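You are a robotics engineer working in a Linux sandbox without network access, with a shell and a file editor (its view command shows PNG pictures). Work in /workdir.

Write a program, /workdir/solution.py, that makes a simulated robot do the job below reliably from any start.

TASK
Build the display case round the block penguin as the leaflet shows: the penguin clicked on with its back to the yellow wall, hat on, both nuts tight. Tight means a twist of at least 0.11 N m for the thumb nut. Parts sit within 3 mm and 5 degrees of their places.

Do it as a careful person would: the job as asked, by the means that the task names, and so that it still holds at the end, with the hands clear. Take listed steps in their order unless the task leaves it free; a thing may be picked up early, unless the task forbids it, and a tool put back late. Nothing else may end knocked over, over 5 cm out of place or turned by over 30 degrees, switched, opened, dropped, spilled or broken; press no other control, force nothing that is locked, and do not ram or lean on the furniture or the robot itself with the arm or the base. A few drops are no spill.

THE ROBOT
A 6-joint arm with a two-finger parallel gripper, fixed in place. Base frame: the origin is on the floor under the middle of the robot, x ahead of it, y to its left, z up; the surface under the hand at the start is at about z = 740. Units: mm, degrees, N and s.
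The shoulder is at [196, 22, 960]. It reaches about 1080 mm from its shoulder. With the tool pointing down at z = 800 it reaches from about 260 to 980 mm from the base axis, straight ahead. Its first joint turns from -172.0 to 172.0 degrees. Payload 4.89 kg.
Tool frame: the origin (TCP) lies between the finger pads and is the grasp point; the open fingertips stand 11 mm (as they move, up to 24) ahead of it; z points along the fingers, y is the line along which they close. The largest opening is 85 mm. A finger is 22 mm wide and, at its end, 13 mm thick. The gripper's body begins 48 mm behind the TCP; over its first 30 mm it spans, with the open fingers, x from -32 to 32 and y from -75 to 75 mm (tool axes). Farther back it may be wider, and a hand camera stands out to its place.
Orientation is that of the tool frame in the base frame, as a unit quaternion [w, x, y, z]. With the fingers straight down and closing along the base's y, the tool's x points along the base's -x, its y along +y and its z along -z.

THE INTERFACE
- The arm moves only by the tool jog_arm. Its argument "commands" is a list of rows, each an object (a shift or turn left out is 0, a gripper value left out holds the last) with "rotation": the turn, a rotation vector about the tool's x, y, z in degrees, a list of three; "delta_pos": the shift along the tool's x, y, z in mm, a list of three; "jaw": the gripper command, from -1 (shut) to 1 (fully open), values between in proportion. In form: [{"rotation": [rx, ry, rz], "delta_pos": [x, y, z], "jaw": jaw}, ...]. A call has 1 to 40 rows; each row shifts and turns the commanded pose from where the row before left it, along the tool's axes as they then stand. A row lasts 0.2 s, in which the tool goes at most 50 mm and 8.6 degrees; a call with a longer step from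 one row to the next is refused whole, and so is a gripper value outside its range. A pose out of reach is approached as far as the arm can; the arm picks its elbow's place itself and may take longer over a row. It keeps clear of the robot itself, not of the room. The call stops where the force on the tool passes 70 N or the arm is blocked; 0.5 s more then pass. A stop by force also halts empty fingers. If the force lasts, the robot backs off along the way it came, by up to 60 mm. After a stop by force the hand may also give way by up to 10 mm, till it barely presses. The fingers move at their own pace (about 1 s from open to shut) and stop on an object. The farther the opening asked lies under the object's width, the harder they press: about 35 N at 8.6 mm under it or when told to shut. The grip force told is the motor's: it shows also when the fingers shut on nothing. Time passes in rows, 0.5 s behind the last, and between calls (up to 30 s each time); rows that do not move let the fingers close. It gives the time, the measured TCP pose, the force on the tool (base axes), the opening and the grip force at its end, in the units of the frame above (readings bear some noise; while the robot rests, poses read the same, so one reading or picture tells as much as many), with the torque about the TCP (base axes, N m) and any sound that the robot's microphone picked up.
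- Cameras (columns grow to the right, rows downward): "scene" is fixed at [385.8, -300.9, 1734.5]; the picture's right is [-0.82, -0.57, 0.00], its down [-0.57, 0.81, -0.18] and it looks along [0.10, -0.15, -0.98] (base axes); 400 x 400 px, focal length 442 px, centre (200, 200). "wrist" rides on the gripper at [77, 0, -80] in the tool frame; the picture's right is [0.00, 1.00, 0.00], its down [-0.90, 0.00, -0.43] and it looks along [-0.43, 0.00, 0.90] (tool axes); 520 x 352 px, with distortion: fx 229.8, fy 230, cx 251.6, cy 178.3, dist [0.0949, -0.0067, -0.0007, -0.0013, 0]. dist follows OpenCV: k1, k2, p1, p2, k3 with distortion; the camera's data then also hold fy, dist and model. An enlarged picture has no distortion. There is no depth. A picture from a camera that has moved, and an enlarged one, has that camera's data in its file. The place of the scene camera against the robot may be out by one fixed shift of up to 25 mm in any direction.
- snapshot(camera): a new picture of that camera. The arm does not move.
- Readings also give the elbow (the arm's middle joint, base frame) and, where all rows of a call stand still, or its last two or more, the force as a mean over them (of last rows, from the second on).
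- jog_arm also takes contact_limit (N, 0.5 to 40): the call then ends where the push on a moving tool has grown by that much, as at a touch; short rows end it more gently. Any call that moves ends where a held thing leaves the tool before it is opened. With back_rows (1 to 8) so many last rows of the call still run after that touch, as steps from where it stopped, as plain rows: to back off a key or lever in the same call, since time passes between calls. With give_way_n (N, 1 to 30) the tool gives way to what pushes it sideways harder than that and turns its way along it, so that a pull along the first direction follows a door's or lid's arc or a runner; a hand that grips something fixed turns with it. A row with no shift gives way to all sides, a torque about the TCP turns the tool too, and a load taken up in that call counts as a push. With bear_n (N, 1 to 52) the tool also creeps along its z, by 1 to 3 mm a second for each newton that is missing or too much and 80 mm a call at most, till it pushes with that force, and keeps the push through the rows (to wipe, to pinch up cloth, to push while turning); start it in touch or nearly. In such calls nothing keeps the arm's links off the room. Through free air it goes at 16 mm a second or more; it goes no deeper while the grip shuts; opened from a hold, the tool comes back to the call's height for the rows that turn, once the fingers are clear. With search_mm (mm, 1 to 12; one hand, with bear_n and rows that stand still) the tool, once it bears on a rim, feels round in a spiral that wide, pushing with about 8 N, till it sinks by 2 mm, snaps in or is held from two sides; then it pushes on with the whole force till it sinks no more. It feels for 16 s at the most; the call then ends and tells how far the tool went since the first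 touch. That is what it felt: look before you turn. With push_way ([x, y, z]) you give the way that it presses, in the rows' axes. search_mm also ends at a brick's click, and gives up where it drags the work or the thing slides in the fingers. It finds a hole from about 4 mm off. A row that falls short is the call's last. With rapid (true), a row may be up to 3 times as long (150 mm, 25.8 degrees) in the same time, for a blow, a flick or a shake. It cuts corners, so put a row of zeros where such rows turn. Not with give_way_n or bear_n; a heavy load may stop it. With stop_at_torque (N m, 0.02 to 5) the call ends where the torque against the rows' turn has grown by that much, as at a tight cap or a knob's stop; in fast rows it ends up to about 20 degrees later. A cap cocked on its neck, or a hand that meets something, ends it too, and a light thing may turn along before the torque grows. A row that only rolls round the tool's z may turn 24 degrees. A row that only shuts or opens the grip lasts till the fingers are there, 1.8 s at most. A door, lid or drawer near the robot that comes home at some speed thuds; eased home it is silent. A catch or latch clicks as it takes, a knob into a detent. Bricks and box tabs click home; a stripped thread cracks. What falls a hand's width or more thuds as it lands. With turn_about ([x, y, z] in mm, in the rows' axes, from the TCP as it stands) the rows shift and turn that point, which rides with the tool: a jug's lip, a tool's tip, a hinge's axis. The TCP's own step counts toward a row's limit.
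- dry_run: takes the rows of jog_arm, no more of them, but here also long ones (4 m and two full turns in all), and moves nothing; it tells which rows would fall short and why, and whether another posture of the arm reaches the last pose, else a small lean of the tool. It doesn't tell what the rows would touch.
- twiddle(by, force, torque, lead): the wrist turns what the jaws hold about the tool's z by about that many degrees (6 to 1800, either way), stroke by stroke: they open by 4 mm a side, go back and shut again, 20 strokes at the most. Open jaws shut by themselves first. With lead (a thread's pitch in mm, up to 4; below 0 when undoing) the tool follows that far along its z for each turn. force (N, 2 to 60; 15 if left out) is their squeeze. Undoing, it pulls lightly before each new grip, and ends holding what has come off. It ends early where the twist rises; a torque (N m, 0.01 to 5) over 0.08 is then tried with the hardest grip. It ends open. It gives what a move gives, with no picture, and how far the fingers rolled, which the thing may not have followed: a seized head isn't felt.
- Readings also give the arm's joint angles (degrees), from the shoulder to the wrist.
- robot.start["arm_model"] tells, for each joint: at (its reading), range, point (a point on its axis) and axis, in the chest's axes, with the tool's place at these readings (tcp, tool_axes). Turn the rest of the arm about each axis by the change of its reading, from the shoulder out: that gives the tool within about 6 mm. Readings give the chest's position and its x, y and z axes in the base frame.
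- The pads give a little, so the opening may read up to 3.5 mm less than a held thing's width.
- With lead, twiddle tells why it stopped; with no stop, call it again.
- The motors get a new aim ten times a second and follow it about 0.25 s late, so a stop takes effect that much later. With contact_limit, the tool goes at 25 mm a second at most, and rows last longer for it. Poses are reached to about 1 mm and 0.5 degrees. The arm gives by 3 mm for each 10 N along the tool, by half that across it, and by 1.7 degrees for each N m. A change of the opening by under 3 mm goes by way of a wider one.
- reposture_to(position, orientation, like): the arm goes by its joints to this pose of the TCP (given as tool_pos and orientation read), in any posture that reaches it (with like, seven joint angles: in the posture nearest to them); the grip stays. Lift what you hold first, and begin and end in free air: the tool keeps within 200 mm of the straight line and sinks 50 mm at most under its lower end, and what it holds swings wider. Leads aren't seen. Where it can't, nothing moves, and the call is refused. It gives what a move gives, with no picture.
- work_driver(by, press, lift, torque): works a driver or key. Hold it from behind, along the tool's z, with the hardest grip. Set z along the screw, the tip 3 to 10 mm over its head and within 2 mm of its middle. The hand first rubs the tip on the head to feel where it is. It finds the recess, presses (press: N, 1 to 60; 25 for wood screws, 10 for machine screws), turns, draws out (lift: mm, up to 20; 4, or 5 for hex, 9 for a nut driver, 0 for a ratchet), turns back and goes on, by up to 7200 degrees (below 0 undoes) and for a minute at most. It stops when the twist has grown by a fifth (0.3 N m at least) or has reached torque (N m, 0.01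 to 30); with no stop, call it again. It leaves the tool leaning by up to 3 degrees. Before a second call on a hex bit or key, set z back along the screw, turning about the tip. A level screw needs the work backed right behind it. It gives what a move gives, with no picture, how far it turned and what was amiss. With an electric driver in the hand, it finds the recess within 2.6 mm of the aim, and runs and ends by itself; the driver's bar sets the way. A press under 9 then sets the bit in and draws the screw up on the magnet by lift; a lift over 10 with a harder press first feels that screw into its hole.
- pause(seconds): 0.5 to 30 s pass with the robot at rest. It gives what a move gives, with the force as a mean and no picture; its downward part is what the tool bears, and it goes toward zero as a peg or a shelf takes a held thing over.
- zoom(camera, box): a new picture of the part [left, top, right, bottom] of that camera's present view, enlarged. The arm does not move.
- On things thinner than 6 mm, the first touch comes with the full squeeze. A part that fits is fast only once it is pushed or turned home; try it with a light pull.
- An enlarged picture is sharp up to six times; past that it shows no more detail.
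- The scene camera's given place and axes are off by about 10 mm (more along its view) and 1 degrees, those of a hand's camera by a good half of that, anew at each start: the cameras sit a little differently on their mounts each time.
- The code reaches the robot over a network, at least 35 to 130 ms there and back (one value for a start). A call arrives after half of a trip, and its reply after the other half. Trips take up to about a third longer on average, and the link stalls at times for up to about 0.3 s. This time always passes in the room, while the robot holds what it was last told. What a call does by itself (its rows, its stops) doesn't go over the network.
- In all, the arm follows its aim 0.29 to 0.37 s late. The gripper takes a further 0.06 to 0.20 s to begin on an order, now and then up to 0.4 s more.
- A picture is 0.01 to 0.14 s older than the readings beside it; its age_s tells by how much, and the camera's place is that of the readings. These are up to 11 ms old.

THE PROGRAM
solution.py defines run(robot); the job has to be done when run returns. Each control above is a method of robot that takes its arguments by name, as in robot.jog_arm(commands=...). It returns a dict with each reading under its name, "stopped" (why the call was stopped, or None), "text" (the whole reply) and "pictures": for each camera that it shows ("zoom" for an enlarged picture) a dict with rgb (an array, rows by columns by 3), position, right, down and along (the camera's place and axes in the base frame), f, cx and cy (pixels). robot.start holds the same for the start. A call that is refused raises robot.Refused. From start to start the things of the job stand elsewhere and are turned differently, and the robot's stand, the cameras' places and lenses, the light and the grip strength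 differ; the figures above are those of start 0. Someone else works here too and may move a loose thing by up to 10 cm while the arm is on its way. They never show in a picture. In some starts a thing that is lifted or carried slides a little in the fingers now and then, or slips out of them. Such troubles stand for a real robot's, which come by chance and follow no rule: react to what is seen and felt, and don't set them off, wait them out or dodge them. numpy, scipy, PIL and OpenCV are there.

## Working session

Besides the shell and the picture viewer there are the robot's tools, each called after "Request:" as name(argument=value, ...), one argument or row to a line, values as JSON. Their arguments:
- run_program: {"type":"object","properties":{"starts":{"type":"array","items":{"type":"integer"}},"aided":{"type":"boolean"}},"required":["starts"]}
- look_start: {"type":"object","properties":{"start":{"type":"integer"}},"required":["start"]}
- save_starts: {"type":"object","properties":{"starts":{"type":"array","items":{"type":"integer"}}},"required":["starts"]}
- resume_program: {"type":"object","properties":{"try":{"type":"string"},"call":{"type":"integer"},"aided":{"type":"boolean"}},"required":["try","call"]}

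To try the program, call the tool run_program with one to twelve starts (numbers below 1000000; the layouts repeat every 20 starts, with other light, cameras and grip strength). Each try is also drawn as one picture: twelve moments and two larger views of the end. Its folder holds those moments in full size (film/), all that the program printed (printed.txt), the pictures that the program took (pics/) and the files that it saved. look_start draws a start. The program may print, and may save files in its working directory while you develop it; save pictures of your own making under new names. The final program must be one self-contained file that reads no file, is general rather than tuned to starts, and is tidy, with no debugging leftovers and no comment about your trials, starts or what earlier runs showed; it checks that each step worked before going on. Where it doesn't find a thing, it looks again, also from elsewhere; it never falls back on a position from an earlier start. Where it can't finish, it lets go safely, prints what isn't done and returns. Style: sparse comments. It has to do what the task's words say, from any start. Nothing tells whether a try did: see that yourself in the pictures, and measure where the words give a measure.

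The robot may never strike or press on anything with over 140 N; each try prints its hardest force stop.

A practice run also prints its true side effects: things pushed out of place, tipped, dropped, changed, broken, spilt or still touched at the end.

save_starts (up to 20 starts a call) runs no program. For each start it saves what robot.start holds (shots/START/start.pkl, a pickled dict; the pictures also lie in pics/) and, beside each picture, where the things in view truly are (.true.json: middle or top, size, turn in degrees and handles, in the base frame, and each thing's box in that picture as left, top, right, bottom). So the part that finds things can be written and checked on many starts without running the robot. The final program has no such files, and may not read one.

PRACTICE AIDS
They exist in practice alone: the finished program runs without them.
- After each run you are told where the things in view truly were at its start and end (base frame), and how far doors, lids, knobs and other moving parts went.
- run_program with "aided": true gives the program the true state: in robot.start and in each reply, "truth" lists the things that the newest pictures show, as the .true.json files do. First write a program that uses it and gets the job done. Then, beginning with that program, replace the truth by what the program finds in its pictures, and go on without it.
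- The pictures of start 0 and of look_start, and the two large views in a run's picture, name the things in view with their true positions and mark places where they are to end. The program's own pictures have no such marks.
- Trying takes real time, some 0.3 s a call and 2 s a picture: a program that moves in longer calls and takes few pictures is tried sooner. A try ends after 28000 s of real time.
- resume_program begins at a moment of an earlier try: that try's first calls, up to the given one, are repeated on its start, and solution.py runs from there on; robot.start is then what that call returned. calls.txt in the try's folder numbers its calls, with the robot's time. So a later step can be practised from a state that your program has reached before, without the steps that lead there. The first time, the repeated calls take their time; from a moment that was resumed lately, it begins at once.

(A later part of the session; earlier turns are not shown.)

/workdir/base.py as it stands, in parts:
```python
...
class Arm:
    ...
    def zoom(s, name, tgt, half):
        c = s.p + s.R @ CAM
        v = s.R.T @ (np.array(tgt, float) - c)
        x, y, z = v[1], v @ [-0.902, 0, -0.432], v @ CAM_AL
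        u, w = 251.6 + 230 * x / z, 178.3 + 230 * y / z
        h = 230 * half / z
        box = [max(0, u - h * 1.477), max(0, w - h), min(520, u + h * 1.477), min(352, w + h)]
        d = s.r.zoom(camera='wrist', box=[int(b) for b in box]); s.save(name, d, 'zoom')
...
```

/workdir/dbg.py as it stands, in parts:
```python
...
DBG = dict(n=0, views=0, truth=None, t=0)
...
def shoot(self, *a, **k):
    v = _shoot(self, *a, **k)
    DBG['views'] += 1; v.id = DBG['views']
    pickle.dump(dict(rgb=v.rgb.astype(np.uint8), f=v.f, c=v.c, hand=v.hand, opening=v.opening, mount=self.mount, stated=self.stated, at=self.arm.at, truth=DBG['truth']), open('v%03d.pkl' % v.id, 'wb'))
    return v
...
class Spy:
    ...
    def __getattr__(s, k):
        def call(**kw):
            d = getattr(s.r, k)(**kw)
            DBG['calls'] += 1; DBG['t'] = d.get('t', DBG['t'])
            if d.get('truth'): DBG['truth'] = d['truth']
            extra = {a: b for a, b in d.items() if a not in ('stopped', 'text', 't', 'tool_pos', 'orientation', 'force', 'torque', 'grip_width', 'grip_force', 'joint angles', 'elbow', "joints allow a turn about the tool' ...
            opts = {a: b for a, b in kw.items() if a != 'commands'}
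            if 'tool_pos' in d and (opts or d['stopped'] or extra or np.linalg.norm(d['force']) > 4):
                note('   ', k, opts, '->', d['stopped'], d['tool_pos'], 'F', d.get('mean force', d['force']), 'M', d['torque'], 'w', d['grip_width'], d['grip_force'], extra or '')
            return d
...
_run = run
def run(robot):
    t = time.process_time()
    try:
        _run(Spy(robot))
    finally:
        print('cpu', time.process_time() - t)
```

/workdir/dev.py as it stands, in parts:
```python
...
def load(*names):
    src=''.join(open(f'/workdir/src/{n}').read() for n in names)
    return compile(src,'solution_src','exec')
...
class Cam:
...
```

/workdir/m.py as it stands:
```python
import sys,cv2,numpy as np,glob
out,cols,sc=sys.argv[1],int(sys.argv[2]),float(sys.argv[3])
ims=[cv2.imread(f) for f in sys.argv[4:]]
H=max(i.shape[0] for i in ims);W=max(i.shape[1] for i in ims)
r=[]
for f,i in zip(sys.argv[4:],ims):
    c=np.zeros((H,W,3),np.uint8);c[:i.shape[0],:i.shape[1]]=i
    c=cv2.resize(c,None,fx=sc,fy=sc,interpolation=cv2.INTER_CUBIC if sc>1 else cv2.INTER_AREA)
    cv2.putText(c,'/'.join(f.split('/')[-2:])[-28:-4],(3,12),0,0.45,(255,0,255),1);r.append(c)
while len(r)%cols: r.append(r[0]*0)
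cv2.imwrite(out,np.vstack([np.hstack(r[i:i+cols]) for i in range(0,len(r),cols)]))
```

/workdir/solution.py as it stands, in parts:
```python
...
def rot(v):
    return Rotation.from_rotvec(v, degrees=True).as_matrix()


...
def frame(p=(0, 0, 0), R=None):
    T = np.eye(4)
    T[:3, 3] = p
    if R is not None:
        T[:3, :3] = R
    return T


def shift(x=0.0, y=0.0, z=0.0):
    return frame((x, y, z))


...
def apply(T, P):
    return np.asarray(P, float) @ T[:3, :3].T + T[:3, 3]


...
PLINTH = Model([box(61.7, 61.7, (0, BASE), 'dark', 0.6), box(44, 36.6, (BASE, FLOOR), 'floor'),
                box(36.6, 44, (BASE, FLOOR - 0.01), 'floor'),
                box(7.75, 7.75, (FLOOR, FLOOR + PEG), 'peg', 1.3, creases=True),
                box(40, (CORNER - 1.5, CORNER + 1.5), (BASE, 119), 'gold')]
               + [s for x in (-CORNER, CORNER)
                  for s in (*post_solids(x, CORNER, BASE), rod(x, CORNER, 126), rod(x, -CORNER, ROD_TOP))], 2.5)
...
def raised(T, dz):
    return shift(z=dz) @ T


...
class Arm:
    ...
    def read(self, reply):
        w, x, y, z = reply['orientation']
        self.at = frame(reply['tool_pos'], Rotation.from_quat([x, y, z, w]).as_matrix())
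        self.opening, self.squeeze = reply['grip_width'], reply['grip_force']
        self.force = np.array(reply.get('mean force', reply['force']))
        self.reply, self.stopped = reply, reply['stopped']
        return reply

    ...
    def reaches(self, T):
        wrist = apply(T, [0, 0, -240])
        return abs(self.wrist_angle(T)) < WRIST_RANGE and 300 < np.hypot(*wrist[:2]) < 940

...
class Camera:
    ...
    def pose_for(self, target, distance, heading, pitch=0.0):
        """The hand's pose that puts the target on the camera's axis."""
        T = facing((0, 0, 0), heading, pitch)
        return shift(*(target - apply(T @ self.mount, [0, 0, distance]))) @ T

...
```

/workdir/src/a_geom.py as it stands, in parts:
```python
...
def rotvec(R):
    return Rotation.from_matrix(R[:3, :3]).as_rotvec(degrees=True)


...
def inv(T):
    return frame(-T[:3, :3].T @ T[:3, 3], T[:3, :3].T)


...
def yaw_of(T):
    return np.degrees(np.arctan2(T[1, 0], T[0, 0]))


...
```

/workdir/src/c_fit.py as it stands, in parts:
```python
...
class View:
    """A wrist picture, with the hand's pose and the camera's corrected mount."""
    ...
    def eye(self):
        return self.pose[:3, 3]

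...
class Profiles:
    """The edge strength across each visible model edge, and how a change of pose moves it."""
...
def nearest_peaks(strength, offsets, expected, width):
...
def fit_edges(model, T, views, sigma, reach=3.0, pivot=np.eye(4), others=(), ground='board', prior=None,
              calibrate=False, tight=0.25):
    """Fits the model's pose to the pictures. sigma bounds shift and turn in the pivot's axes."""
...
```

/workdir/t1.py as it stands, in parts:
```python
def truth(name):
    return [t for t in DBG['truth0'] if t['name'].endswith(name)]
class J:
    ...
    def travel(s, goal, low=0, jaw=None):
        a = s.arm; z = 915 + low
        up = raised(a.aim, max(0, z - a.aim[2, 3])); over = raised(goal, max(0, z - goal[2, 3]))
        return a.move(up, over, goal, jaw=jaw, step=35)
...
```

```bash
cd /workdir; cat runs/007_start0/printed.txt | sed 's/  */ /g' | cut -c1-330 | head -70
```

```text
[ 8 18s] fit001 PLINTH views [1, 2, 3, 4] share 0.86 n 2919 d [-0.54 -0.08 -1.82 -0. 0. -0.46] at [ 463.43 -407.34 746.18] yaw 132.54 tilt 0.00
[ 8 18s] fit002 PLINTH views [1, 2, 3, 4] share 0.85 n 2905 d [ 0. -0. -0.02 -0. 0. 0. ] at [ 463.43 -407.34 746.16] yaw 132.54 tilt 0.00
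[ 8 18s] mount p=[ 0.37 -1.29 10.51] r=[-0.15 -0.27 -0.24]
[ 10 26s] fit003 PENGUIN views [5] share 0.63 n 214 d [ 0.27 0.83 -0. 0. 0. -0.38] at [ 389.9 -507.86 746.16] yaw -123.38 tilt 0.00
[ 11 29s] at grasp p=[-0.41 -0.62 0.73] r=[-0.14 -0.08 0.33]
[ 12 31s] grip 31.9 34.3 [-0.03 0.05 0.06]
[ 13 32s] lifted 31.9 [-0.11 0.27 -0.54]
[ 14 32s] fit004 PENGUIN views [6] share 0.68 n 169 d [-0.06 -0.48 0.46 0.08 -0.51 0.17] at [ 390.16 -508.16 769.98] yaw -123.52 tilt 0.57
[ 14 32s] H p=[-0.07 -0.11 69.5 ] r=[-0.17 -0.51 89.84]
[ 16 38s] fit005 PENGUIN views [7] share 0.66 n 174 d [-1.13 0.07 3.96 -0.18 1.23 0.34] at [ 463.04 -408.02 783.03] yaw 132.26 tilt 1.71
[ 16 38s] H p=[ 0.04 0.14 73.45] r=[ 0.65 0.59 90.18]
[ 16 38s] fit006 PLINTH views [7] share 0.90 n 326 d [ 0.05 0.24 0. -0. -0. -0.02] at [ 463.22 -407.47 746.16] yaw 132.52 tilt 0.00
[ 17 40s] align p=[-0.42 0.5 -0.7 ] r=[-0.09 0.18 -0.26]
[ 18 42s] jog_arm {'contact_limit': 6} -> stopped in row 5: the force on the tool changed by as much as was asked; the commanded pose now lies on the row's line, as far along as the tool got [463.1, -407.4, 850.0] F [-2.0, -1.5, -0.2] M [0.21, -0.18, 0.01] w 31.9 34.3 {'heard': 'snap', 'stopped in row 5': "the force on the tool 
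[ 18 42s] lowered p=[-0.07 0.76 6.4 ] r=[-0.39 0.05 -0.27] [-2. -1.5 -0.2]
[ 19 44s] jog_arm {'contact_limit': 25} -> stopped in row 8: the force on the tool changed by as much as was asked; the commanded pose now lies on the row's line, as far along as the tool got [463.1, -407.5, 850.0] F [-4.2, -2.2, 2.6] M [0.19, -0.29, -0.01] w 31.9 34.7 {'stopped in row 8': "the force on the tool changed by as mu
[ 19 44s] lowered p=[-0.04 1.1 6.4 ] r=[-0.18 -0.03 -0.27] [-4.2 -2.2 2.6]
[ 20 45s] jog_arm {} -> None [463.1, -407.4, 850.0] F [-3.22, -2.18, 1.41] M [0.2, -0.26, -0.06] w 31.9 34.8 
[ 20 45s] eased [-3.22 -2.18 1.41]
[ 23 49s] fit007 PENGUIN views [8] share 0.71 n 213 d [ 0.04 1.07 0.68 0.41 0.19 -0.25] at [ 462.61 -408.04 770.84] yaw 132.29 tilt 0.46
[ 25 53s] fit008 HAT views [9] share 0.64 n 151 d [ 0.56 -0.59 0. 0. 0. -0.43] at [ 589.67 -480.46 746.16] yaw 11.57 tilt 0.00
[ 26 55s] at grasp p=[0.66 0.57 0.83] r=[ 0.59 -0.18 -0.52]
[ 27 57s] grip 31.9 34.7 [-0.18 0.06 0.13]
[ 28 59s] lifted 31.9 [ 0.18 0.28 -0.11]
[ 29 59s] fit009 HAT views [10] share 0.59 n 110 d [ 1.25 0.12 -0.76 -0.2 -0.91 0.79] at [ 589.88 -479.76 772.29] yaw 10.82 tilt 0.93
[ 29 59s] H p=[ 0.53 -0.03 25.28] r=[ -0.05 -1.19 -88.7 ]
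[ 31 63s] fit010 HAT views [11] share 0.72 n 133 d [ 0.08 0.18 0.29 0.52 1.13 -0.82] at [ 464.05 -405.92 853.29] yaw 43.63 tilt 1.53
[ 31 63s] H p=[ 0.87 0.02 25.55] r=[ -0.52 0.1 -89.51]
[ 31 63s] fit011 PLINTH views [11] share 0.64 n 49 d [ 0.24 -0.36 -0. 0. 0. 0. ] at [ 463.53 -406.92 746.16] yaw 132.54 tilt 0.00
[ 32 64s] align p=[ 1.04 -0.28 -0.81] r=[0.28 0.56 0.2 ]
[ 33 66s] jog_arm {'contact_limit': 6} -> stopped in row 4: the force on the tool changed by as much as was asked; the commanded pose now lies on the row's line, as far along as the tool got [464.9, -407.3, 871.9] F [-1.1, 0.5, 1.2] M [0.02, 0.03, -0.03] w 31.9 34.8 {'stopped in row 4': "the force on the tool changed by as much 
[ 33 66s] lowered p=[ 0.75 -0.15 10.19] r=[0.28 0.56 0.2 ] [-1.1 0.5 1.2]
[ 34 68s] jog_arm {'contact_limit': 25} -> stopped in row 12: the force on the tool changed by as much as was asked; the commanded pose now lies on the row's line, as far along as the tool got [463.9, -407.4, 863.2] F [-2.7, 3.0, 0.4] M [0.11, 0.07, 0.04] w 31.9 34.2 {'heard': 'snap', 'stopped in row 12': "the force on the tool 
[ 34 68s] lowered p=[0.2 0.51 1.49] r=[ 0.41 -0.01 0.2 ] [-2.7 3. 0.4]
[ 35 70s] eased [-2.69 2.04 1.27]
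[ 38 73s] fit012 HAT views [12] share 0.72 n 171 d [ 0.51 -0.58 1.34 0.13 -0.06 0.61] at [ 464.2 -407.43 837.5 ] yaw 43.15 tilt 0.14
[ 40 76s] fit013 POST views [13] share 0.97 n 212 d [-0.46 -0.07 0. -0.09 0.08 -0.64] at [ 296.28 -498.63 746.16] yaw -135.64 tilt 0.12
[ 41 78s] at grasp p=[-0.4 0.46 0.03] r=[ 0.08 -0.09 0.15]
[ 42 80s] grip 18.0 35.2 [0.37 0.11 0.05]
[ 43 82s] lifted 18.0 [ 0.13 -0.08 -0.57]
[ 44 82s] fit014 POST views [14] share 0.69 n 121 d [ 1.06 0.59 0.79 0.42 -0.03 0.33] at [ 294.92 -498.01 790.48] yaw -135.92 tilt 0.24
[ 44 82s] H p=[ 1.57 -0.38 100.32] r=[ 0.31 -0.23 90.18]
[ 46 86s] fit015 POST views [15] share 0.66 n 118 d [-0.11 -0.06 -0.11 -0.03 -0.5 0.31] at [ 528.96 -410.56 890.3 ] yaw -137.87 tilt 0.76
[ 46 86s] H p=[ 0.69 -0.39 100.23] r=[-0.1 -0.59 90.49]
[ 46 86s] fit016 PLINTH views [15] share 0.89 n 254 d [ 0.06 -0.35 0. -0. 0. -0.11] at [ 463.65 -407.06 746.16] yaw 132.43 tilt 0.00
[ 47 88s] align p=[ 0.07 -0.2 0.62] r=[ 0.14 -0.19 0.05]
[ 48 90s] jog_arm {'contact_limit': 6} -> None [529.3, -410.9, 971.4] F [0.55, 0.69, -0.68] M [0.07, -0.05, 0.0] w 18.0 34.4 
[ 48 90s] lowered p=[ 0.06 -0.06 105.02] r=[ 0.14 -0.19 0.05] [ 0.55 0.69 -0.68]
[ 49 95s] jog_arm {'contact_limit': 12} -> stopped in row 20: the force on the tool changed by as much as was asked; the commanded pose now lies on the row's line, as far along as the tool got [529.9, -411.0, 885.9] F [-0.2, 0.1, 1.1] M [-0.06, -0.09, -0.03] w 18.0 34.3 {'stopped in row 20': "the force on the tool changed by as 
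[ 49 95s] lowered p=[ 0.06 0.58 19.52] r=[ 0.23 -0.4 0.05] [-0.2 0.1 1.1]
[ 50 96s] eased [ 0.29 -0.14 0.17]
[ 53 100s] fit017 POST views [16] share 0.95 n 189 d [-0.15 -0.66 0.81 -0.03 0.11 0.25] at [ 528.09 -409.54 766.97] yaw -137.21 tilt 0.11
[ 55 104s] fit018 POST views [17] share 0.97 n 212 d [-0.51 0.61 0. -0.08 0.1 -0.68] at [ 246.79 -548.07 746.16] yaw -135.68 tilt 0.13
[ 56 106s] at grasp p=[1.45 0.21 1.34] r=[ 0.05 -0.18 0.11]
[ 57 108s] grip 17.9 34.7 [0.31 0.11 0.2 ]
[ 58 110s] lifted 17.9 [-0.3 -0.02 -0.69]
[ 59 110s] fit019 POST views [18] share 0.94 n 165 d [0.11 0.24 0.17 0.44 1.15 0.4 ] at [ 245.26 -546.15 791.05] yaw -135.95 tilt 1.45
[ 59 110s] H p=[ 0.72 -0.54 98.51] r=[ 1.35 0.75 90.28]
[ 61 114s] fit020 POST views [19] share 0.98 n 171 d [ 0.09 0. -0.02 -0.12 -1.18 0. ] at [ 466.45 -343.2 889.45] yaw -137.65 tilt 1.27
[ 61 114s] H p=[-0.98 -0.35 98.49] r=[ 0.33 -0.08 90.29]
[ 61 114s] fit021 PLINTH views [19] share 0.93 n 481 d [ 0.08 0.17 0. -0. -0. -0. ] at [ 463.26 -407.4 746.16] yaw 132.54 tilt 0.00
[ 62 116s] align p=[ 1.06 -0.83 -0.05] r=[ 0.02 0.19 -0.22]
[ 63 118s] jog_arm {'contact_limit': 6} -> None [464.3, -341.8, 969.3] F [0.27, 0.12, -0.35] M [-0.01, -0.03, 0.01] w 17.9 34.9 
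[ 63 118s] lowered p=[ 0.61 -0.42 104.65] r=[ 0.02 0.19 -0.22] [ 0.27 0.12 -0.35]
[ 64 124s] jog_arm {'contact_limit': 12} -> None [465.2, -341.6, 864.4] F [-0.56, 1.04, 6.01] M [0.03, 0.05, 0.01] w 17.9 34.8 
[ 64 124s] lowered p=[-0.1 -0.14 -0.25] r=[-0.09 0.15 -0.22] [-0.56 1.04 6.01]
[ 65 125s] jog_arm {} -> None [465.1, -341.4, 864.4] F [0.04, 0.0, 4.53] M [-0.03, 0.03, -0.01] w 17.9 34.3 
[ 65 125s] eased [0.04 0. 4.53]
[ 68 128s] fit022 POST views [20] share 1.00 n 187 d [-0.5 -0.46 -0.04 -0.17 0.01 -0.1 ] at [ 466.28 -341.67 766.12] yaw -137.56 tilt 0.17
[ 70 133s] fit023 PANE views [21] share 0.71 n 89 d [-0.18 -0.8 0.01 -0.48 -0. -1.55] at [ 566.56 -217.31 746.17] yaw -136.55 tilt 0.48
```

```bash
cd /workdir; R=runs/007_start0; sed -i "s/extra = {a: b for a, b in d.items() if a not in (/extra = {a: b for a, b in d.items() if not a.startswith('stopped') and a not in (/; s/'->', d\['stopped'\]/'->', (d['stopped'] or '-')[:60].replace('the force on the tool changed by as much ', 'TOUCH ')/" dbg.py; cat $R/printed.txt | sed 's/  */ /g; s/the force on the tool changed by as much as was asked; the commanded pose now lies on the row.s line, as far along as the tool got/TOUCH/g' | cut -c1-200 | sed -n '71,100p'; python3 m.py v/a.png 3 0.85 $R/f00{4,5,7}* $R/f01{0,4,5}* $R/f0{24,25,35}*
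```

```text
[ 71 136s] at grasp p=[ 0.02 0.06 -1.36] r=[ 0.16 -0.13 0.02]
[ 72 137s] grip 3.2 30.1 [-0.67 0.79 0.13]
[ 73 139s] lifted 2.7 [-0.15 -0.1 -0.26]
[ 74 139s] fit024 PANE views [22] share 0.95 n 84 d [-0.1 0.5 0.08 -0.08 0.16 -0.17] at [ 566.13 -216.81 780.52] yaw -136.60 tilt 0.37
[ 74 139s] H p=[ 0.31 0.23 103.01] r=[ -0.35 -0.15 -179.93]
[ 76 146s] fit025 PANE views [23] share 0.90 n 84 d [0.49 0.1 0.3 0.17 0.27 0.08] at [ 494.94 -439.68 873.65] yaw 42.44 tilt 0.61
[ 76 146s] H p=[ 1.24 0.07 103.31] r=[ -0.78 0.11 -179.86]
[ 76 146s] fit026 PLINTH views [23] share 0.92 n 337 d [-0.27 -0.27 -0. 0. 0. -0.04] at [ 463.82 -407.36 746.16] yaw 132.50 tilt 0.00
[ 77 148s] align p=[1.05 0.04 0.33] r=[-0.25 -0.38 -0.12]
[ 78 150s] jog_arm {'contact_limit': 6} -> None [494.1, -440.9, 959.0] F [0.43, 0.5, -0.39] M [0.04, -0.05, 0.0] w 2.7 29.6 
[ 78 150s] lowered p=[ 1.11 -0.18 89.53] r=[-0.29 -0.48 -0.12] [ 0.43 0.5 -0.39]
[ 79 155s] jog_arm {'contact_limit': 12} -> stopped in row 20: TOUCH [494.0, -441.6, 875.6] F [0.7, 0.2, 0.2] M [0.01, 0.0, 0.03] w 2.7 29.9 {'stopped in row 20': "TOUCH"}
[ 79 155s] lowered p=[ 0.57 -0.63 6.13] r=[-0.29 -0.48 0.03] [0.7 0.2 0.2]
[ 80 156s] eased [0.32 0.64 0.59]
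[ 83 159s] fit027 PANE views [24] share 0.86 n 51 d [-0. 0.04 0.42 -0.06 0. -0.28] at [ 494.5 -441.21 766.58] yaw 42.26 tilt 0.06
[ 85 166s] fit028 PANE views [25] share 0.67 n 125 d [-0.11 -0.24 0. -0.14 0. -2.08] at [ 605.9 -256.75 746.16] yaw -137.08 tilt 0.14
[ 86 168s] at grasp p=[ 0.37 -0.43 0.84] r=[ 0.1 0.1 -0.04]
[ 87 170s] grip 3.3 29.7 [-1.2 1.27 -0.03]
[ 88 172s] lifted 2.8 [-0.07 0.04 -0.09]
[ 89 172s] fit029 PANE views [26] share 0.82 n 77 d [ 0.3 0.59 -0.27 -0.73 -0.02 0.32] at [ 605.27 -256.56 781.36] yaw -137.96 tilt 0.47
[ 89 172s] H p=[ 0.15 0.82 100.67] r=[ 0.15 -0.73 -179.05]
[ 91 179s] fit030 PANE views [27] share 0.96 n 99 d [ 0.09 -0.23 -0.31 0.5 -0.09 -0.42] at [ 431.19 -372.28 874.39] yaw 43.13 tilt 0.36
[ 91 179s] H p=[ 0.1 -0.18 100.37] r=[ 0.3 0.05 -179.47]
[ 91 179s] fit031 PLINTH views [27] share 0.91 n 236 d [-0.36 0.24 0. -0. -0. -0.15] at [ 463.49 -407.77 746.16] yaw 132.39 tilt 0.00
[ 92 180s] align p=[-0.21 -0.41 -1.33] r=[0.03 0.19 0.11]
[ 93 183s] jog_arm {'contact_limit': 6} -> None [432.6, -374.1, 956.0] F [-0.09, 0.47, -0.3] M [0.0, 0.01, -0.02] w 2.8 29.7 
[ 93 183s] lowered p=[-0.07 -0.29 89.48] r=[0.14 0.15 0. ] [-0.09 0.47 -0.3 ]
[ 94 188s] jog_arm {'contact_limit': 12} -> stopped in row 20: TOUCH [432.3, -374.0, 867.0] F [-0.9, -0.2, -0.8] M [0.01, -0.03, 0.0] w 2.8 29.4 {'stopped in row 20': "TOUCH"}
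[ 94 188s] lowered p=[-0.11 -0.27 0.48] r=[-0.01 0.09 0. ] [-0.9 -0.2 -0.8]
[ 95 189s] eased [0.18 0.35 0.27]
```

View /workdir/v/a.png

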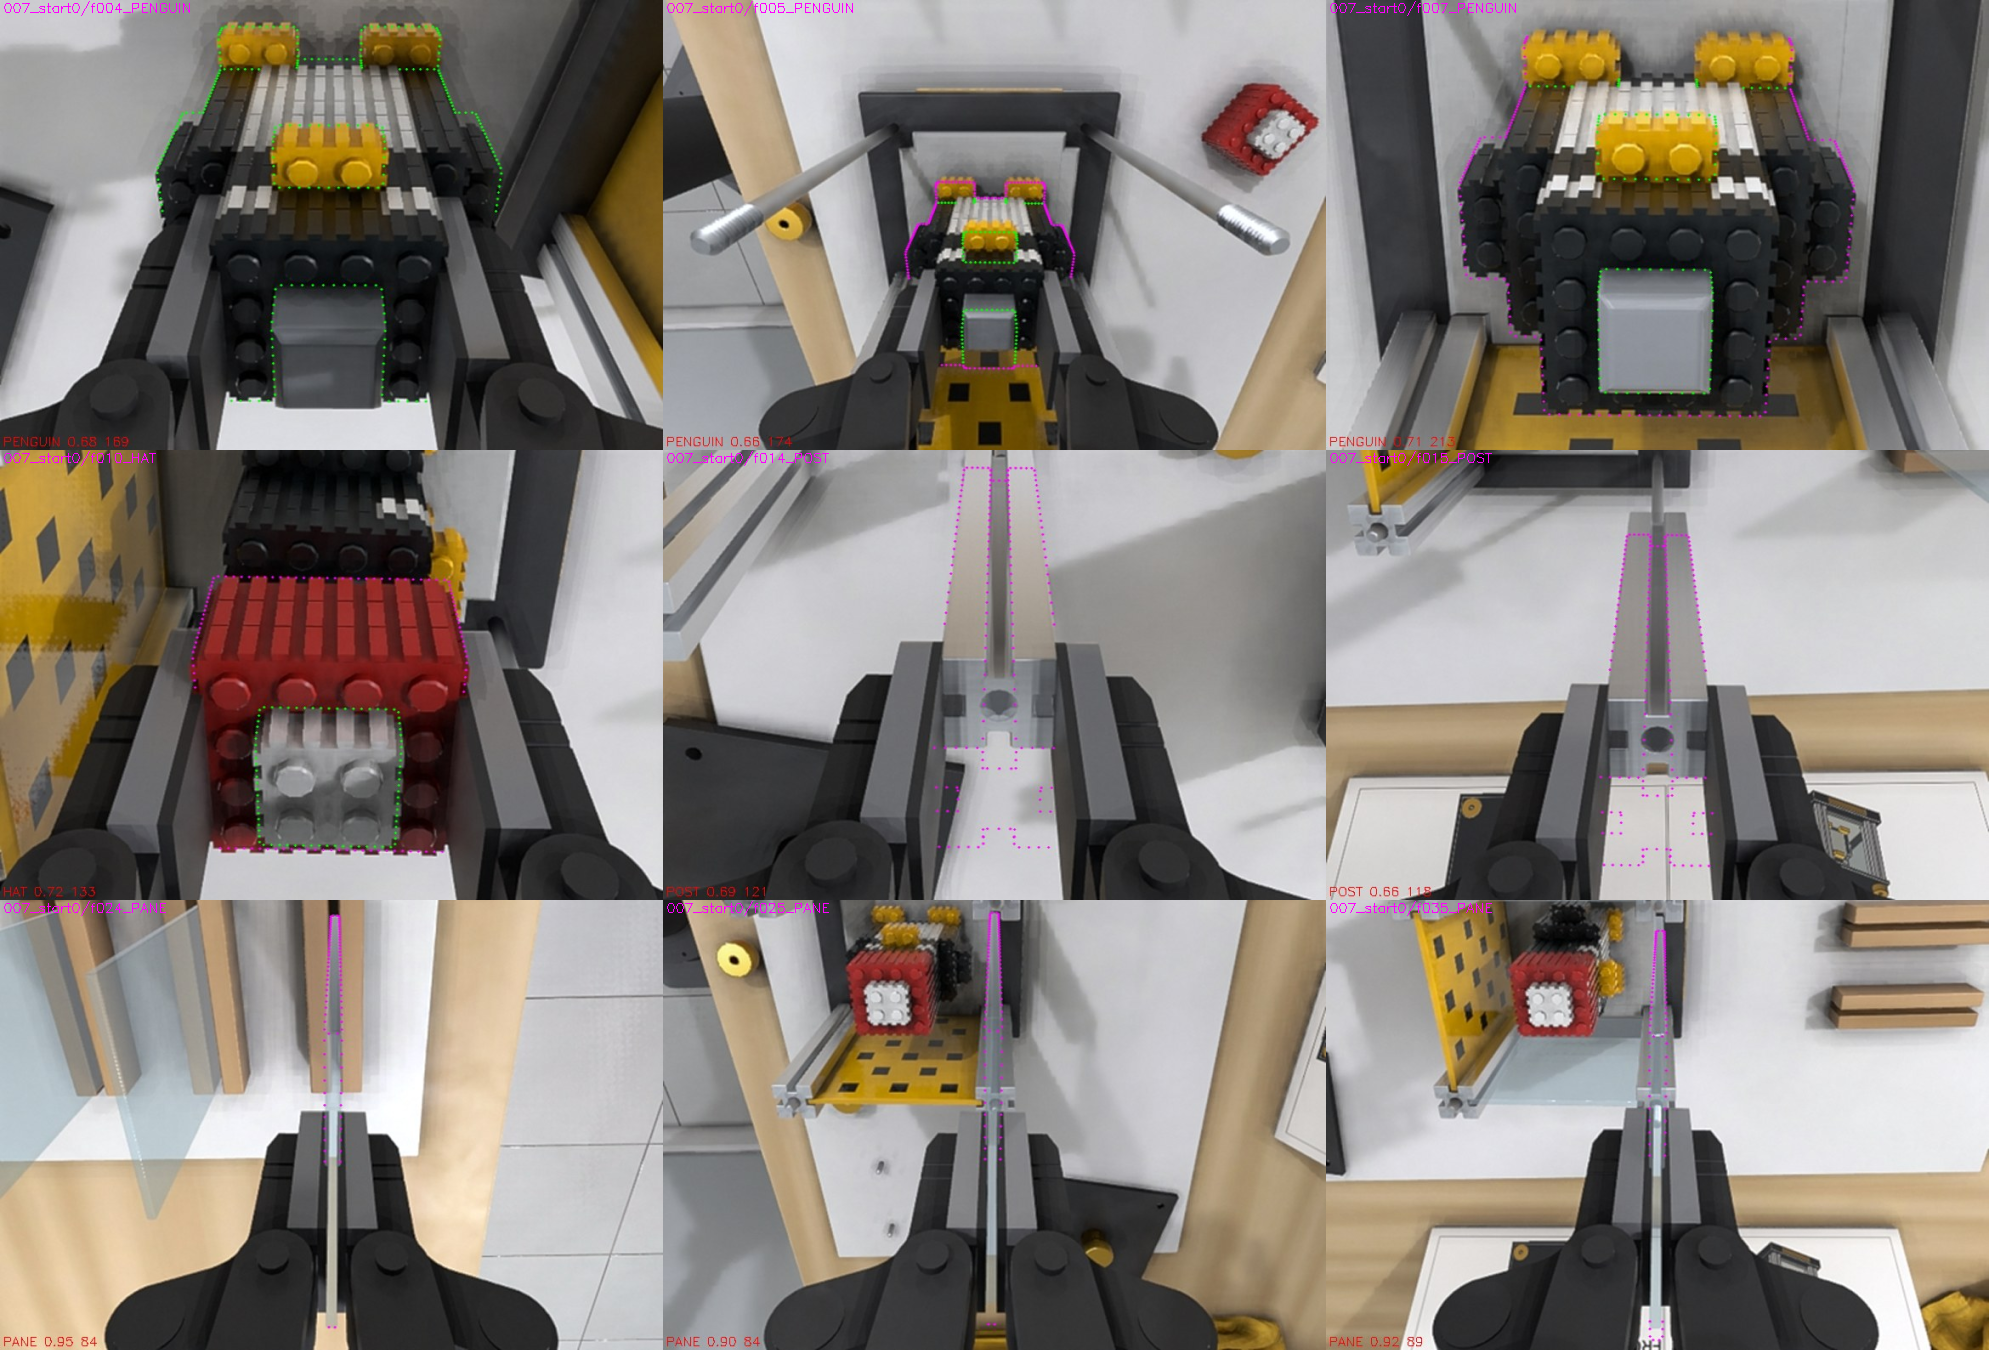

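```bash
cd /workdir; python3 - <<'E'
s=open('t1.py').read()
open('t_common.py','w').write(s[:s.index('def run(robot)')])
E
cat > t2.py <<'E'
def run(robot):
    DBG['truth0'] = robot.start['truth']
    j = J(robot); a = j.arm; cam = j.cam
    t = truth('plinth')[0]
    j.P = frame([*t['centre'][:2], t['foot_top_z'][0]], rot([0, 0, t['yaw']]))
    c = apply(j.P, [0, 0, 60]); h0 = np.degrees(np.arctan2(c[1], c[0]))
    for h, p, d, off in ((-150, 0, 230, (0, 0)), (-150, -25, 220, (0, 0)), (-90, -25, 230, (0, 90)), (-90, -25, 230, (0, -90)), (-90, 20, 260, (0, 0)), (-30, 0, 210, (0, 0)),
                         (0, 25, 260, (0, 0)), (0, -28, 220, (0, 0)), (0, 0, 240, (0, 100)), (0, 0, 240, (0, -100)), (60, 0, 330, (0, 0)), (90, -25, 220, (0, 0)), (90, 20, 260, (0, 0)), (135, 0, 220, (0, 0))):
        T = cam.pose_for(c, d, h0 + h, p) @ shift(*off)
        if T[2, 3] < 925: T = raised(T, 925 - T[2, 3])
        if not a.reaches(T): continue
        j.travel(T, 10)
        cam.shoot(apply(j.P, PLINTH.corners), 10)
    for box_ in ([0, 0, 520, 352], [5, 3, 515, 349]):
        try:
            d = robot.zoom(camera='wrist', box=box_); print(d['text'], {k: v for k, v in d['pictures']['zoom'].items() if k != 'rgb'})
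        except robot.Refused as e: print(e)
E
cat src/{a_geom,b_models,c_fit,e_arm}.py t_common.py t2.py dbg.py > solution.py; python3 -c "import solution"
```

```text
(no output)
```

Request:
run_program(
  starts=[0,2,17],
  aided=true,
)

```text
start 0: the program ran to its end; ended at 44 s after 30 calls; force stops 0; side effects: none; picture: runs/008_start0/film.png
truly, at the start (base frame, mm): case plinth middle [463.0, -407.0, 815.0], turned 133.0 degrees; corner post middle [296.0, -499.0, 798.0], turned -135.0 degrees; corner post middle [246.0, -548.0, 798.0], turned -135.0 degrees; acrylic pane middle [567.0, -218.0, 797.0], turned -135.0 degrees; acrylic pane middle [606.0, -257.0, 797.0], turned -135.0 degrees; acrylic pane middle [644.0, -296.0, 797.0], turned -135.0 degrees; case lid middle [361.0, -682.0, 761.0], turned -147.0 degrees; block penguin middle [386.0, -505.0, 786.0], turned -123.0 degrees; red bobble hat middle [589.0, -480.0, 760.0], turned 12.0 degrees; thumb nut middle [370.0, -326.0, 747.0], turned 141.0 degrees; thumb nut middle [337.0, -440.0, 755.0], turned -36.0 degrees; case work board middle [501.0, -436.0, 754.0], turned -135.0 degrees
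truly, at the end (base frame, mm): case plinth middle [463.0, -407.0, 815.0], turned 133.0 degrees; corner post middle [296.0, -499.0, 798.0], turned -135.0 degrees; corner post middle [246.0, -548.0, 798.0], turned -135.0 degrees; acrylic pane middle [567.0, -218.0, 797.0], turned -135.0 degrees; acrylic pane middle [606.0, -257.0, 797.0], turned -135.0 degrees; acrylic pane middle [644.0, -296.0, 797.0], turned -135.0 degrees; case lid middle [361.0, -682.0, 761.0], turned -147.0 degrees; block penguin middle [386.0, -505.0, 786.0], turned -123.0 degrees; red bobble hat middle [589.0, -480.0, 760.0], turned 12.0 degrees; thumb nut middle [370.0, -326.0, 747.0], turned 141.0 degrees; thumb nut middle [337.0, -440.0, 755.0], turned -36.0 degrees; case work board middle [501.0, -436.0, 754.0], turned -135.0 degrees; case leaflet middle [748.0, -634.0, 873.0], turned -136.0 degrees
1.05 times; it has an f, cx and cy of its own {'position': array([ 467.7, -501.3, 1006.7]), 'right': array([-1.  , -0.06, -0.  ]), 'down': array([-0.06,  0.9 ,  0.43]), 'along': array([-0.02,  0.43, -0.9 ]), 'f': 241.9, 'cx': 256.5, 'cy': 178.3, 'age_s': 0.115}
1.07 times; it has an f, cx and cy of its own {'position': array([ 467.7, -501.3, 1006.7]), 'right': array([-1.  , -0.06, -0.  ]), 'down': array([-0.06,  0.9 ,  0.43]), 'along': array([-0.02,  0.43, -0.9 ]), 'f': 245.8, 'cx': 252.2, 'cy': 178.4, 'age_s': 0.109}
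cpu 0.44517464000000007

start 2: the program ran to its end; ended at 45 s after 30 calls; force stops 0; side effects: none; picture: runs/008_start2/film.png
truly, at the start (base frame, mm): case plinth middle [500.0, -394.0, 815.0], turned -135.0 degrees; corner post middle [334.0, -497.0, 798.0], turned -135.0 degrees; corner post middle [285.0, -547.0, 798.0], turned -135.0 degrees; acrylic pane middle [603.0, -214.0, 797.0], turned -135.0 degrees; acrylic pane middle [642.0, -253.0, 797.0], turned -135.0 degrees; acrylic pane middle [681.0, -292.0, 797.0], turned -135.0 degrees; case lid middle [429.0, -683.0, 761.0], turned -173.0 degrees; block penguin middle [622.0, -554.0, 786.0], turned 116.0 degrees; red bobble hat middle [558.0, -477.0, 760.0], turned 30.0 degrees; thumb nut middle [498.0, -530.0, 755.0], turned 16.0 degrees; thumb nut middle [725.0, -233.0, 755.0], turned -129.0 degrees; case work board middle [539.0, -433.0, 754.0], turned -135.0 degrees
truly, at the end (base frame, mm): case plinth middle [500.0, -394.0, 815.0], turned -135.0 degrees; corner post middle [334.0, -497.0, 798.0], turned -135.0 degrees; corner post middle [285.0, -547.0, 798.0], turned -135.0 degrees; acrylic pane middle [603.0, -214.0, 797.0], turned -135.0 degrees; acrylic pane middle [642.0, -253.0, 797.0], turned -135.0 degrees; acrylic pane middle [681.0, -292.0, 797.0], turned -135.0 degrees; case lid middle [429.0, -683.0, 761.0], turned -173.0 degrees; block penguin middle [622.0, -554.0, 786.0], turned 116.0 degrees; red bobble hat middle [558.0, -477.0, 760.0], turned 30.0 degrees; thumb nut middle [498.0, -530.0, 755.0], turned 16.0 degrees; thumb nut middle [725.0, -233.0, 755.0], turned -129.0 degrees; case work board middle [539.0, -433.0, 754.0], turned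 -135.0 degrees; case leaflet middle [695.0, -749.0, 873.0], turned -130.0 degrees
1.05 times; it has an f, cx and cy of its own {'position': array([ 511. , -487.2, 1009.4]), 'right': array([-0.99, -0.12, -0.  ]), 'down': array([-0.11,  0.9 ,  0.43]), 'along': array([-0.05,  0.43, -0.9 ]), 'f': 241.9, 'cx': 256.5, 'cy': 178.3, 'age_s': 0.029}
1.07 times; it has an f, cx and cy of its own {'position': array([ 511. , -487.2, 1009.4]), 'right': array([-0.99, -0.12, -0.  ]), 'down': array([-0.11,  0.9 ,  0.43]), 'along': array([-0.05,  0.43, -0.9 ]), 'f': 245.8, 'cx': 252.2, 'cy': 178.4, 'age_s': 0.028}
cpu 0.4555285040000001

start 17: the program ran to its end; ended at 44 s after 30 calls; force stops 0; side effects: none; picture: runs/008_start17/film.png
truly, at the start (base frame, mm): case plinth middle [531.0, -340.0, 815.0], turned -113.0 degrees; corner post middle [325.0, -408.0, 798.0], turned -133.0 degrees; corner post middle [277.0, -459.0, 798.0], turned -133.0 degrees; acrylic pane middle [585.0, -117.0, 797.0], turned -133.0 degrees; acrylic pane middle [625.0, -154.0, 797.0], turned -133.0 degrees; acrylic pane middle [665.0, -192.0, 797.0], turned -133.0 degrees; case lid middle [473.0, -518.0, 761.0], turned 156.0 degrees; block penguin middle [607.0, -433.0, 786.0], turned 46.0 degrees; red bobble hat middle [489.0, -141.0, 758.0], turned 23.0 degrees; thumb nut middle [376.0, -366.0, 755.0], turned -44.0 degrees; thumb nut middle [605.0, -45.0, 755.0], turned -129.0 degrees; case work board middle [528.0, -337.0, 754.0], turned -133.0 degrees
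truly, at the end (base frame, mm): case plinth middle [531.0, -340.0, 815.0], turned -113.0 degrees; corner post middle [325.0, -408.0, 798.0], turned -133.0 degrees; corner post middle [277.0, -459.0, 798.0], turned -133.0 degrees; acrylic pane middle [585.0, -117.0, 797.0], turned -133.0 degrees; acrylic pane middle [625.0, -154.0, 797.0], turned -133.0 degrees; acrylic pane middle [665.0, -192.0, 797.0], turned -133.0 degrees; case lid middle [473.0, -518.0, 761.0], turned 156.0 degrees; block penguin middle [607.0, -433.0, 786.0], turned 46.0 degrees; red bobble hat middle [489.0, -141.0, 758.0], turned 23.0 degrees; thumb nut middle [376.0, -366.0, 755.0], turned -44.0 degrees; thumb nut middle [605.0, -45.0, 755.0], turned -129.0 degrees; case work board middle [528.0, -337.0, 754.0], turned -133.0 degrees; case leaflet middle [734.0, -560.0, 873.0], turned -137.0 degrees
1.05 times; it has an f, cx and cy of its own {'position': array([ 550.5, -433. , 1008.1]), 'right': array([-0.98, -0.21, -0.  ]), 'down': array([-0.19,  0.88,  0.43]), 'along': array([-0.09,  0.42, -0.9 ]), 'f': 241.9, 'cx': 256.5, 'cy': 178.3, 'age_s': 0.081}
1.07 times; it has an f, cx and cy of its own {'position': array([ 550.5, -433. , 1008.1]), 'right': array([-0.98, -0.21, -0.  ]), 'down': array([-0.19,  0.88,  0.43]), 'along': array([-0.09,  0.42, -0.9 ]), 'f': 245.8, 'cx': 252.2, 'cy': 178.4, 'age_s': 0.108}
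cpu 0.44251181000000006
```

```bash
cd /workdir; ls runs; cat runs/008*/printed.txt
```

```text
002_start1
003_start0
004_start0
005_start0
006_start0
007_start0
008_start0
008_start17
008_start2
1.05 times; it has an f, cx and cy of its own {'position': array([ 467.7, -501.3, 1006.7]), 'right': array([-1.  , -0.06, -0.  ]), 'down': array([-0.06,  0.9 ,  0.43]), 'along': array([-0.02,  0.43, -0.9 ]), 'f': 241.9, 'cx': 256.5, 'cy': 178.3, 'age_s': 0.115}
1.07 times; it has an f, cx and cy of its own {'position': array([ 467.7, -501.3, 1006.7]), 'right': array([-1.  , -0.06, -0.  ]), 'down': array([-0.06,  0.9 ,  0.43]), 'along': array([-0.02,  0.43, -0.9 ]), 'f': 245.8, 'cx': 252.2, 'cy': 178.4, 'age_s': 0.109}
cpu 0.44517464000000007
1.05 times; it has an f, cx and cy of its own {'position': array([ 550.5, -433. , 1008.1]), 'right': array([-0.98, -0.21, -0.  ]), 'down': array([-0.19,  0.88,  0.43]), 'along': array([-0.09,  0.42, -0.9 ]), 'f': 241.9, 'cx': 256.5, 'cy': 178.3, 'age_s': 0.081}
1.07 times; it has an f, cx and cy of its own {'position': array([ 550.5, -433. , 1008.1]), 'right': array([-0.98, -0.21, -0.  ]), 'down': array([-0.19,  0.88,  0.43]), 'along': array([-0.09,  0.42, -0.9 ]), 'f': 245.8, 'cx': 252.2, 'cy': 178.4, 'age_s': 0.108}
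cpu 0.44251181000000006
1.05 times; it has an f, cx and cy of its own {'position': array([ 511. , -487.2, 1009.4]), 'right': array([-0.99, -0.12, -0.  ]), 'down': array([-0.11,  0.9 ,  0.43]), 'along': array([-0.05,  0.43, -0.9 ]), 'f': 241.9, 'cx': 256.5, 'cy': 178.3, 'age_s': 0.029}
1.07 times; it has an f, cx and cy of its own {'position': array([ 511. , -487.2, 1009.4]), 'right': array([-0.99, -0.12, -0.  ]), 'down': array([-0.11,  0.9 ,  0.43]), 'along': array([-0.05,  0.43, -0.9 ]), 'f': 245.8, 'cx': 252.2, 'cy': 178.4, 'age_s': 0.028}
cpu 0.4555285040000001
```

```bash
cd /workdir; export OMP_NUM_THREADS=1; cat >> dev.py <<'E'
def loadviews(run, ids=None, cam=None, usemount=False):
    fs=sorted(glob.glob(f'/workdir/runs/{run}/v[0-9]*.pkl')) if ids is None else [f'/workdir/runs/{run}/v{i:03d}.pkl' for i in ids]
    out=[]
    for f in fs:
        d=pickle.load(open(f,'rb'))
        if cam is None:
            cam=Cam.__new__(Cam);cam.stated=d['stated'];cam.mount=(d['mount'] if usemount else d['stated']).copy()
        v=View.__new__(View);v.camera=cam;v.opening=d['opening'];v.rgb=d['rgb'].astype(np.float32);v.smooth=cv2.GaussianBlur(v.rgb,(0,0),0.7)
        v.f,v.c,v.hand,v.truth,v.at=d['f'],d['c'],d['hand'],d['truth'],d['at'];v.id=int(f[-7:-4]);out.append(v)
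    return out
E
cat > g4.py <<'E'
from dev import *
import json
for st in (0,2,17):
    vs=loadviews(f'008_start{st}');cam=vs[0].camera
    t=[t for t in vs[0].truth if 'plinth' in t['name']][0]
    T=frame([*t['centre'][:2],748],rot([0,0,t['yaw']]))
    T=fit_edges(PLINTH,T,vs,[3,3,2,0,0,3],10,calibrate=True).T
    f=fit_edges(PLINTH,T,vs,[3,3,2,0,0,3],3,calibrate=True);T=f.T
    E=inv(cam.stated)@cam.mount
    print(st,T[:3,3],yaw_of(T).round(2),E[:3,3],rotvec(E),f.share,f.spread)
    # intrinsics
    Js=[];S=[];px=[];vid=[]
    for i,v in enumerate(vs):
        p=Profiles(PLINTH,T,v,1.2,np.eye(4),(),'board')
        X=apply(inv(v.pose)@T,PLINTH.samples[p.index,:3]);xy=X[:,:2]/X[:,2:];r2=(xy**2).sum(1)
        nx=(p.normal*X[:,:2]).sum(1)
        Js.append(np.c_[p.J,nx/100,p.normal*X[:,2:]/230,nx*r2/100,p.normal[:,1]*X[:,1]/100,p.normal*p.pixel[:,None]]);S.append(p.strength);px.append(p.pixel);vid+=[i]*len(nx)
    J=np.vstack(Js);S=np.vstack(S);px=np.concatenate(px);vid=np.array(vid)
    for pri in ([1e-4]*7,[1,1e-4,1e-4,1e-4,1e-4,1e-4,1e-4],[1,3,3,1,1,1,1]):
        w0=1/np.r_[3,3,3,.001,.001,3,6,6,6,1,1,1,pri]**2;dl=np.zeros(J.shape[1])
        for k in range(10):
            wd=np.hypot(.25,.4*px);wh,h=nearest_peaks(S,p.offsets,J@dl,1.5*wd);mi=(wh-J@dl)/wd
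            w=h/(h+12)/(1+mi**2)**2/(0.3**2+px**2);H=J.T@(J*w[:,None])+np.diag(w0);dl=np.linalg.solve(H,J.T@(w*wh))
        r=wh-J@dl
        print('  ',np.median(np.abs(r[h>4])).round(4),dl[[0,1,2,5]],dl[6:12],dl[12:])
    print('   sd',np.sqrt(np.diag(np.linalg.inv(H)))[12:])
    print('   perview',np.array([np.linalg.solve((J[m,:2].T*w[m])@J[m,:2],(J[m,:2].T*w[m])@r[m]) for m in [vid==i for i in range(len(vs))]]).T)
    print('   hand-at',np.array([v.hand[:3,3]-v.at[:3,3] for v in vs]).T)
E
time python3 g4.py
```

```text
0 [ 463.31 -407.23  746.5 ] 132.77 [-0.05 -1.37 10.44] [-0.17 -0.18 -0.47] 0.8667044809982983 [0.01 0.01 0.05 0.   0.   0.02]
   0.1172 [-0.  0. -0. -0.] [-0.   -0.01  0.   -0.   -0.    0.  ] [-0. -0. -0.  0. -0.  0. -0.]
   0.115 [-0. -0. -0. -0.] [-0.   -0.03  0.28 -0.01  0.    0.  ] [-0.14 -0.   -0.    0.   -0.    0.   -0.  ]
   0.1134 [ 0.01 -0.   -0.04 -0.01] [ 0.05 -0.14  0.16  0.   -0.03  0.  ] [-0.07 -0.22  0.19  0.15 -0.16  0.26 -0.61]
   sd [0.07 0.12 0.21 0.07 0.03 0.19 0.21]
   perview [[-0.01 -0.04  0.06  0.01 -0.03 -0.06 -0.06  0.04 -0.02 -0.04 -0.03 -0.01  0.05 -0.01]
 [-0.06 -0.01  0.01  0.03 -0.04  0.05 -0.01  0.05  0.01 -0.13  0.03 -0.02  0.06  0.01]]
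   hand-at [[-0.46 -1.14 -1.01 -0.96 -0.29 -0.39 -0.51  0.11 -0.09 -0.04  0.14  0.28 -0.46 -0.33]
 [ 0.22  0.16 -0.38 -0.53  0.2  -0.34  0.62 -0.31  0.03 -0.08  0.37  1.09  0.12  0.53]
 [-0.37 -0.43  0.   -0.32 -0.26  0.26  0.27 -0.22  0.37  0.24  0.37 -0.22 -0.18 -0.03]]
2 [ 499.6  -394.37  746.24] -134.81 [ 0.58  6.3  -5.75] [-0.12 -0.85  0.03] 0.8402851757764485 [0.01 0.01 0.05 0.   0.   0.02]
   0.1141 [-0.   -0.   -0.01 -0.  ] [ 0.   -0.01  0.02 -0.   -0.    0.  ] [-0.  0. -0. -0. -0. -0.  0.]
   0.1137 [-0.   -0.01 -0.01 -0.  ] [-0.01 -0.02  0.2  -0.01  0.   -0.  ] [-0.08  0.   -0.   -0.   -0.   -0.    0.  ]
   0.1112 [ 0.    0.02  0.06 -0.01] [-0.03 -0.04  0.4  -0.05  0.06  0.02] [-0.13  0.49 -0.01 -0.11 -0.21 -0.5   0.25]
   sd [0.08 0.13 0.24 0.09 0.04 0.19 0.23]
   perview [[-0.05  0.02 -0.03  0.02  0.02  0.07  0.01 -0.01  0.06 -0.02  0.05 -0.06 -0.08 -0.02]
 [ 0.01  0.05 -0.02  0.02  0.05 -0.03  0.02 -0.02  0.06 -0.02  0.   -0.05 -0.01  0.  ]]
   hand-at [[-0.59 -1.03 -0.08 -0.28  0.47  0.11 -0.29  0.72  0.37  0.25 -0.28  0.1  -0.69 -0.46]
 [-0.73 -0.94 -1.58 -1.51 -0.79 -0.62 -0.11 -0.72 -0.44 -0.1  -0.21  0.74 -0.2  -0.35]
 [ 0.08 -0.39 -0.09 -0.28 -0.06  0.25  0.01 -0.29  0.16  0.22  0.18 -0.05  0.4   0.04]]
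17 [ 531.2  -339.95  746.28] -113.2 [ 2.66 -0.64 -0.15] [-0.16 -0.55 -0.02] 0.8578117299162149 [0.01 0.01 0.05 0.   0.   0.02]
   0.0992 [ 0.   -0.    0.   -0.01] [ 0.   -0.   -0.01 -0.   -0.    0.  ] [-0.  0.  0. -0. -0.  0. -0.]
   0.0973 [-0.   -0.02  0.01 -0.  ] [-0.06 -0.02  0.89 -0.01  0.02  0.  ] [-0.42  0.    0.   -0.    0.    0.   -0.  ]
   0.0963 [ 0.   -0.02  0.03 -0.  ] [-0.05 -0.08  1.22 -0.02  0.04  0.  ] [-0.5   0.16  0.19 -0.25 -0.03 -0.06 -0.35]
   sd [0.08 0.13 0.23 0.09 0.03 0.2  0.25]
   perview [[-0.02 -0.02  0.   -0.01 -0.02 -0.01 -0.01 -0.02  0.06  0.02  0.02 -0.    0.07  0.03]
 [-0.02  0.    0.01  0.03 -0.01 -0.04 -0.01  0.    0.09  0.04 -0.02 -0.02 -0.04 -0.  ]]
   hand-at [[ 1.07  0.4   0.45  0.38  1.27  0.33 -0.62  0.59  0.16  0.01  0.02  0.39 -0.03  0.43]
 [-0.15 -0.16 -0.46 -0.03  1.09  0.46  0.55 -0.45  0.06  0.09 -0.15  0.15 -0.8  -0.76]
 [ 0.58  0.27  0.09  0.18  0.2   0.19 -0.3   0.29  0.27  0.35  0.    0.33 -0.3   0.32]]
real	0m54.029s
user	0m52.871s
sys	0m1.079s
```

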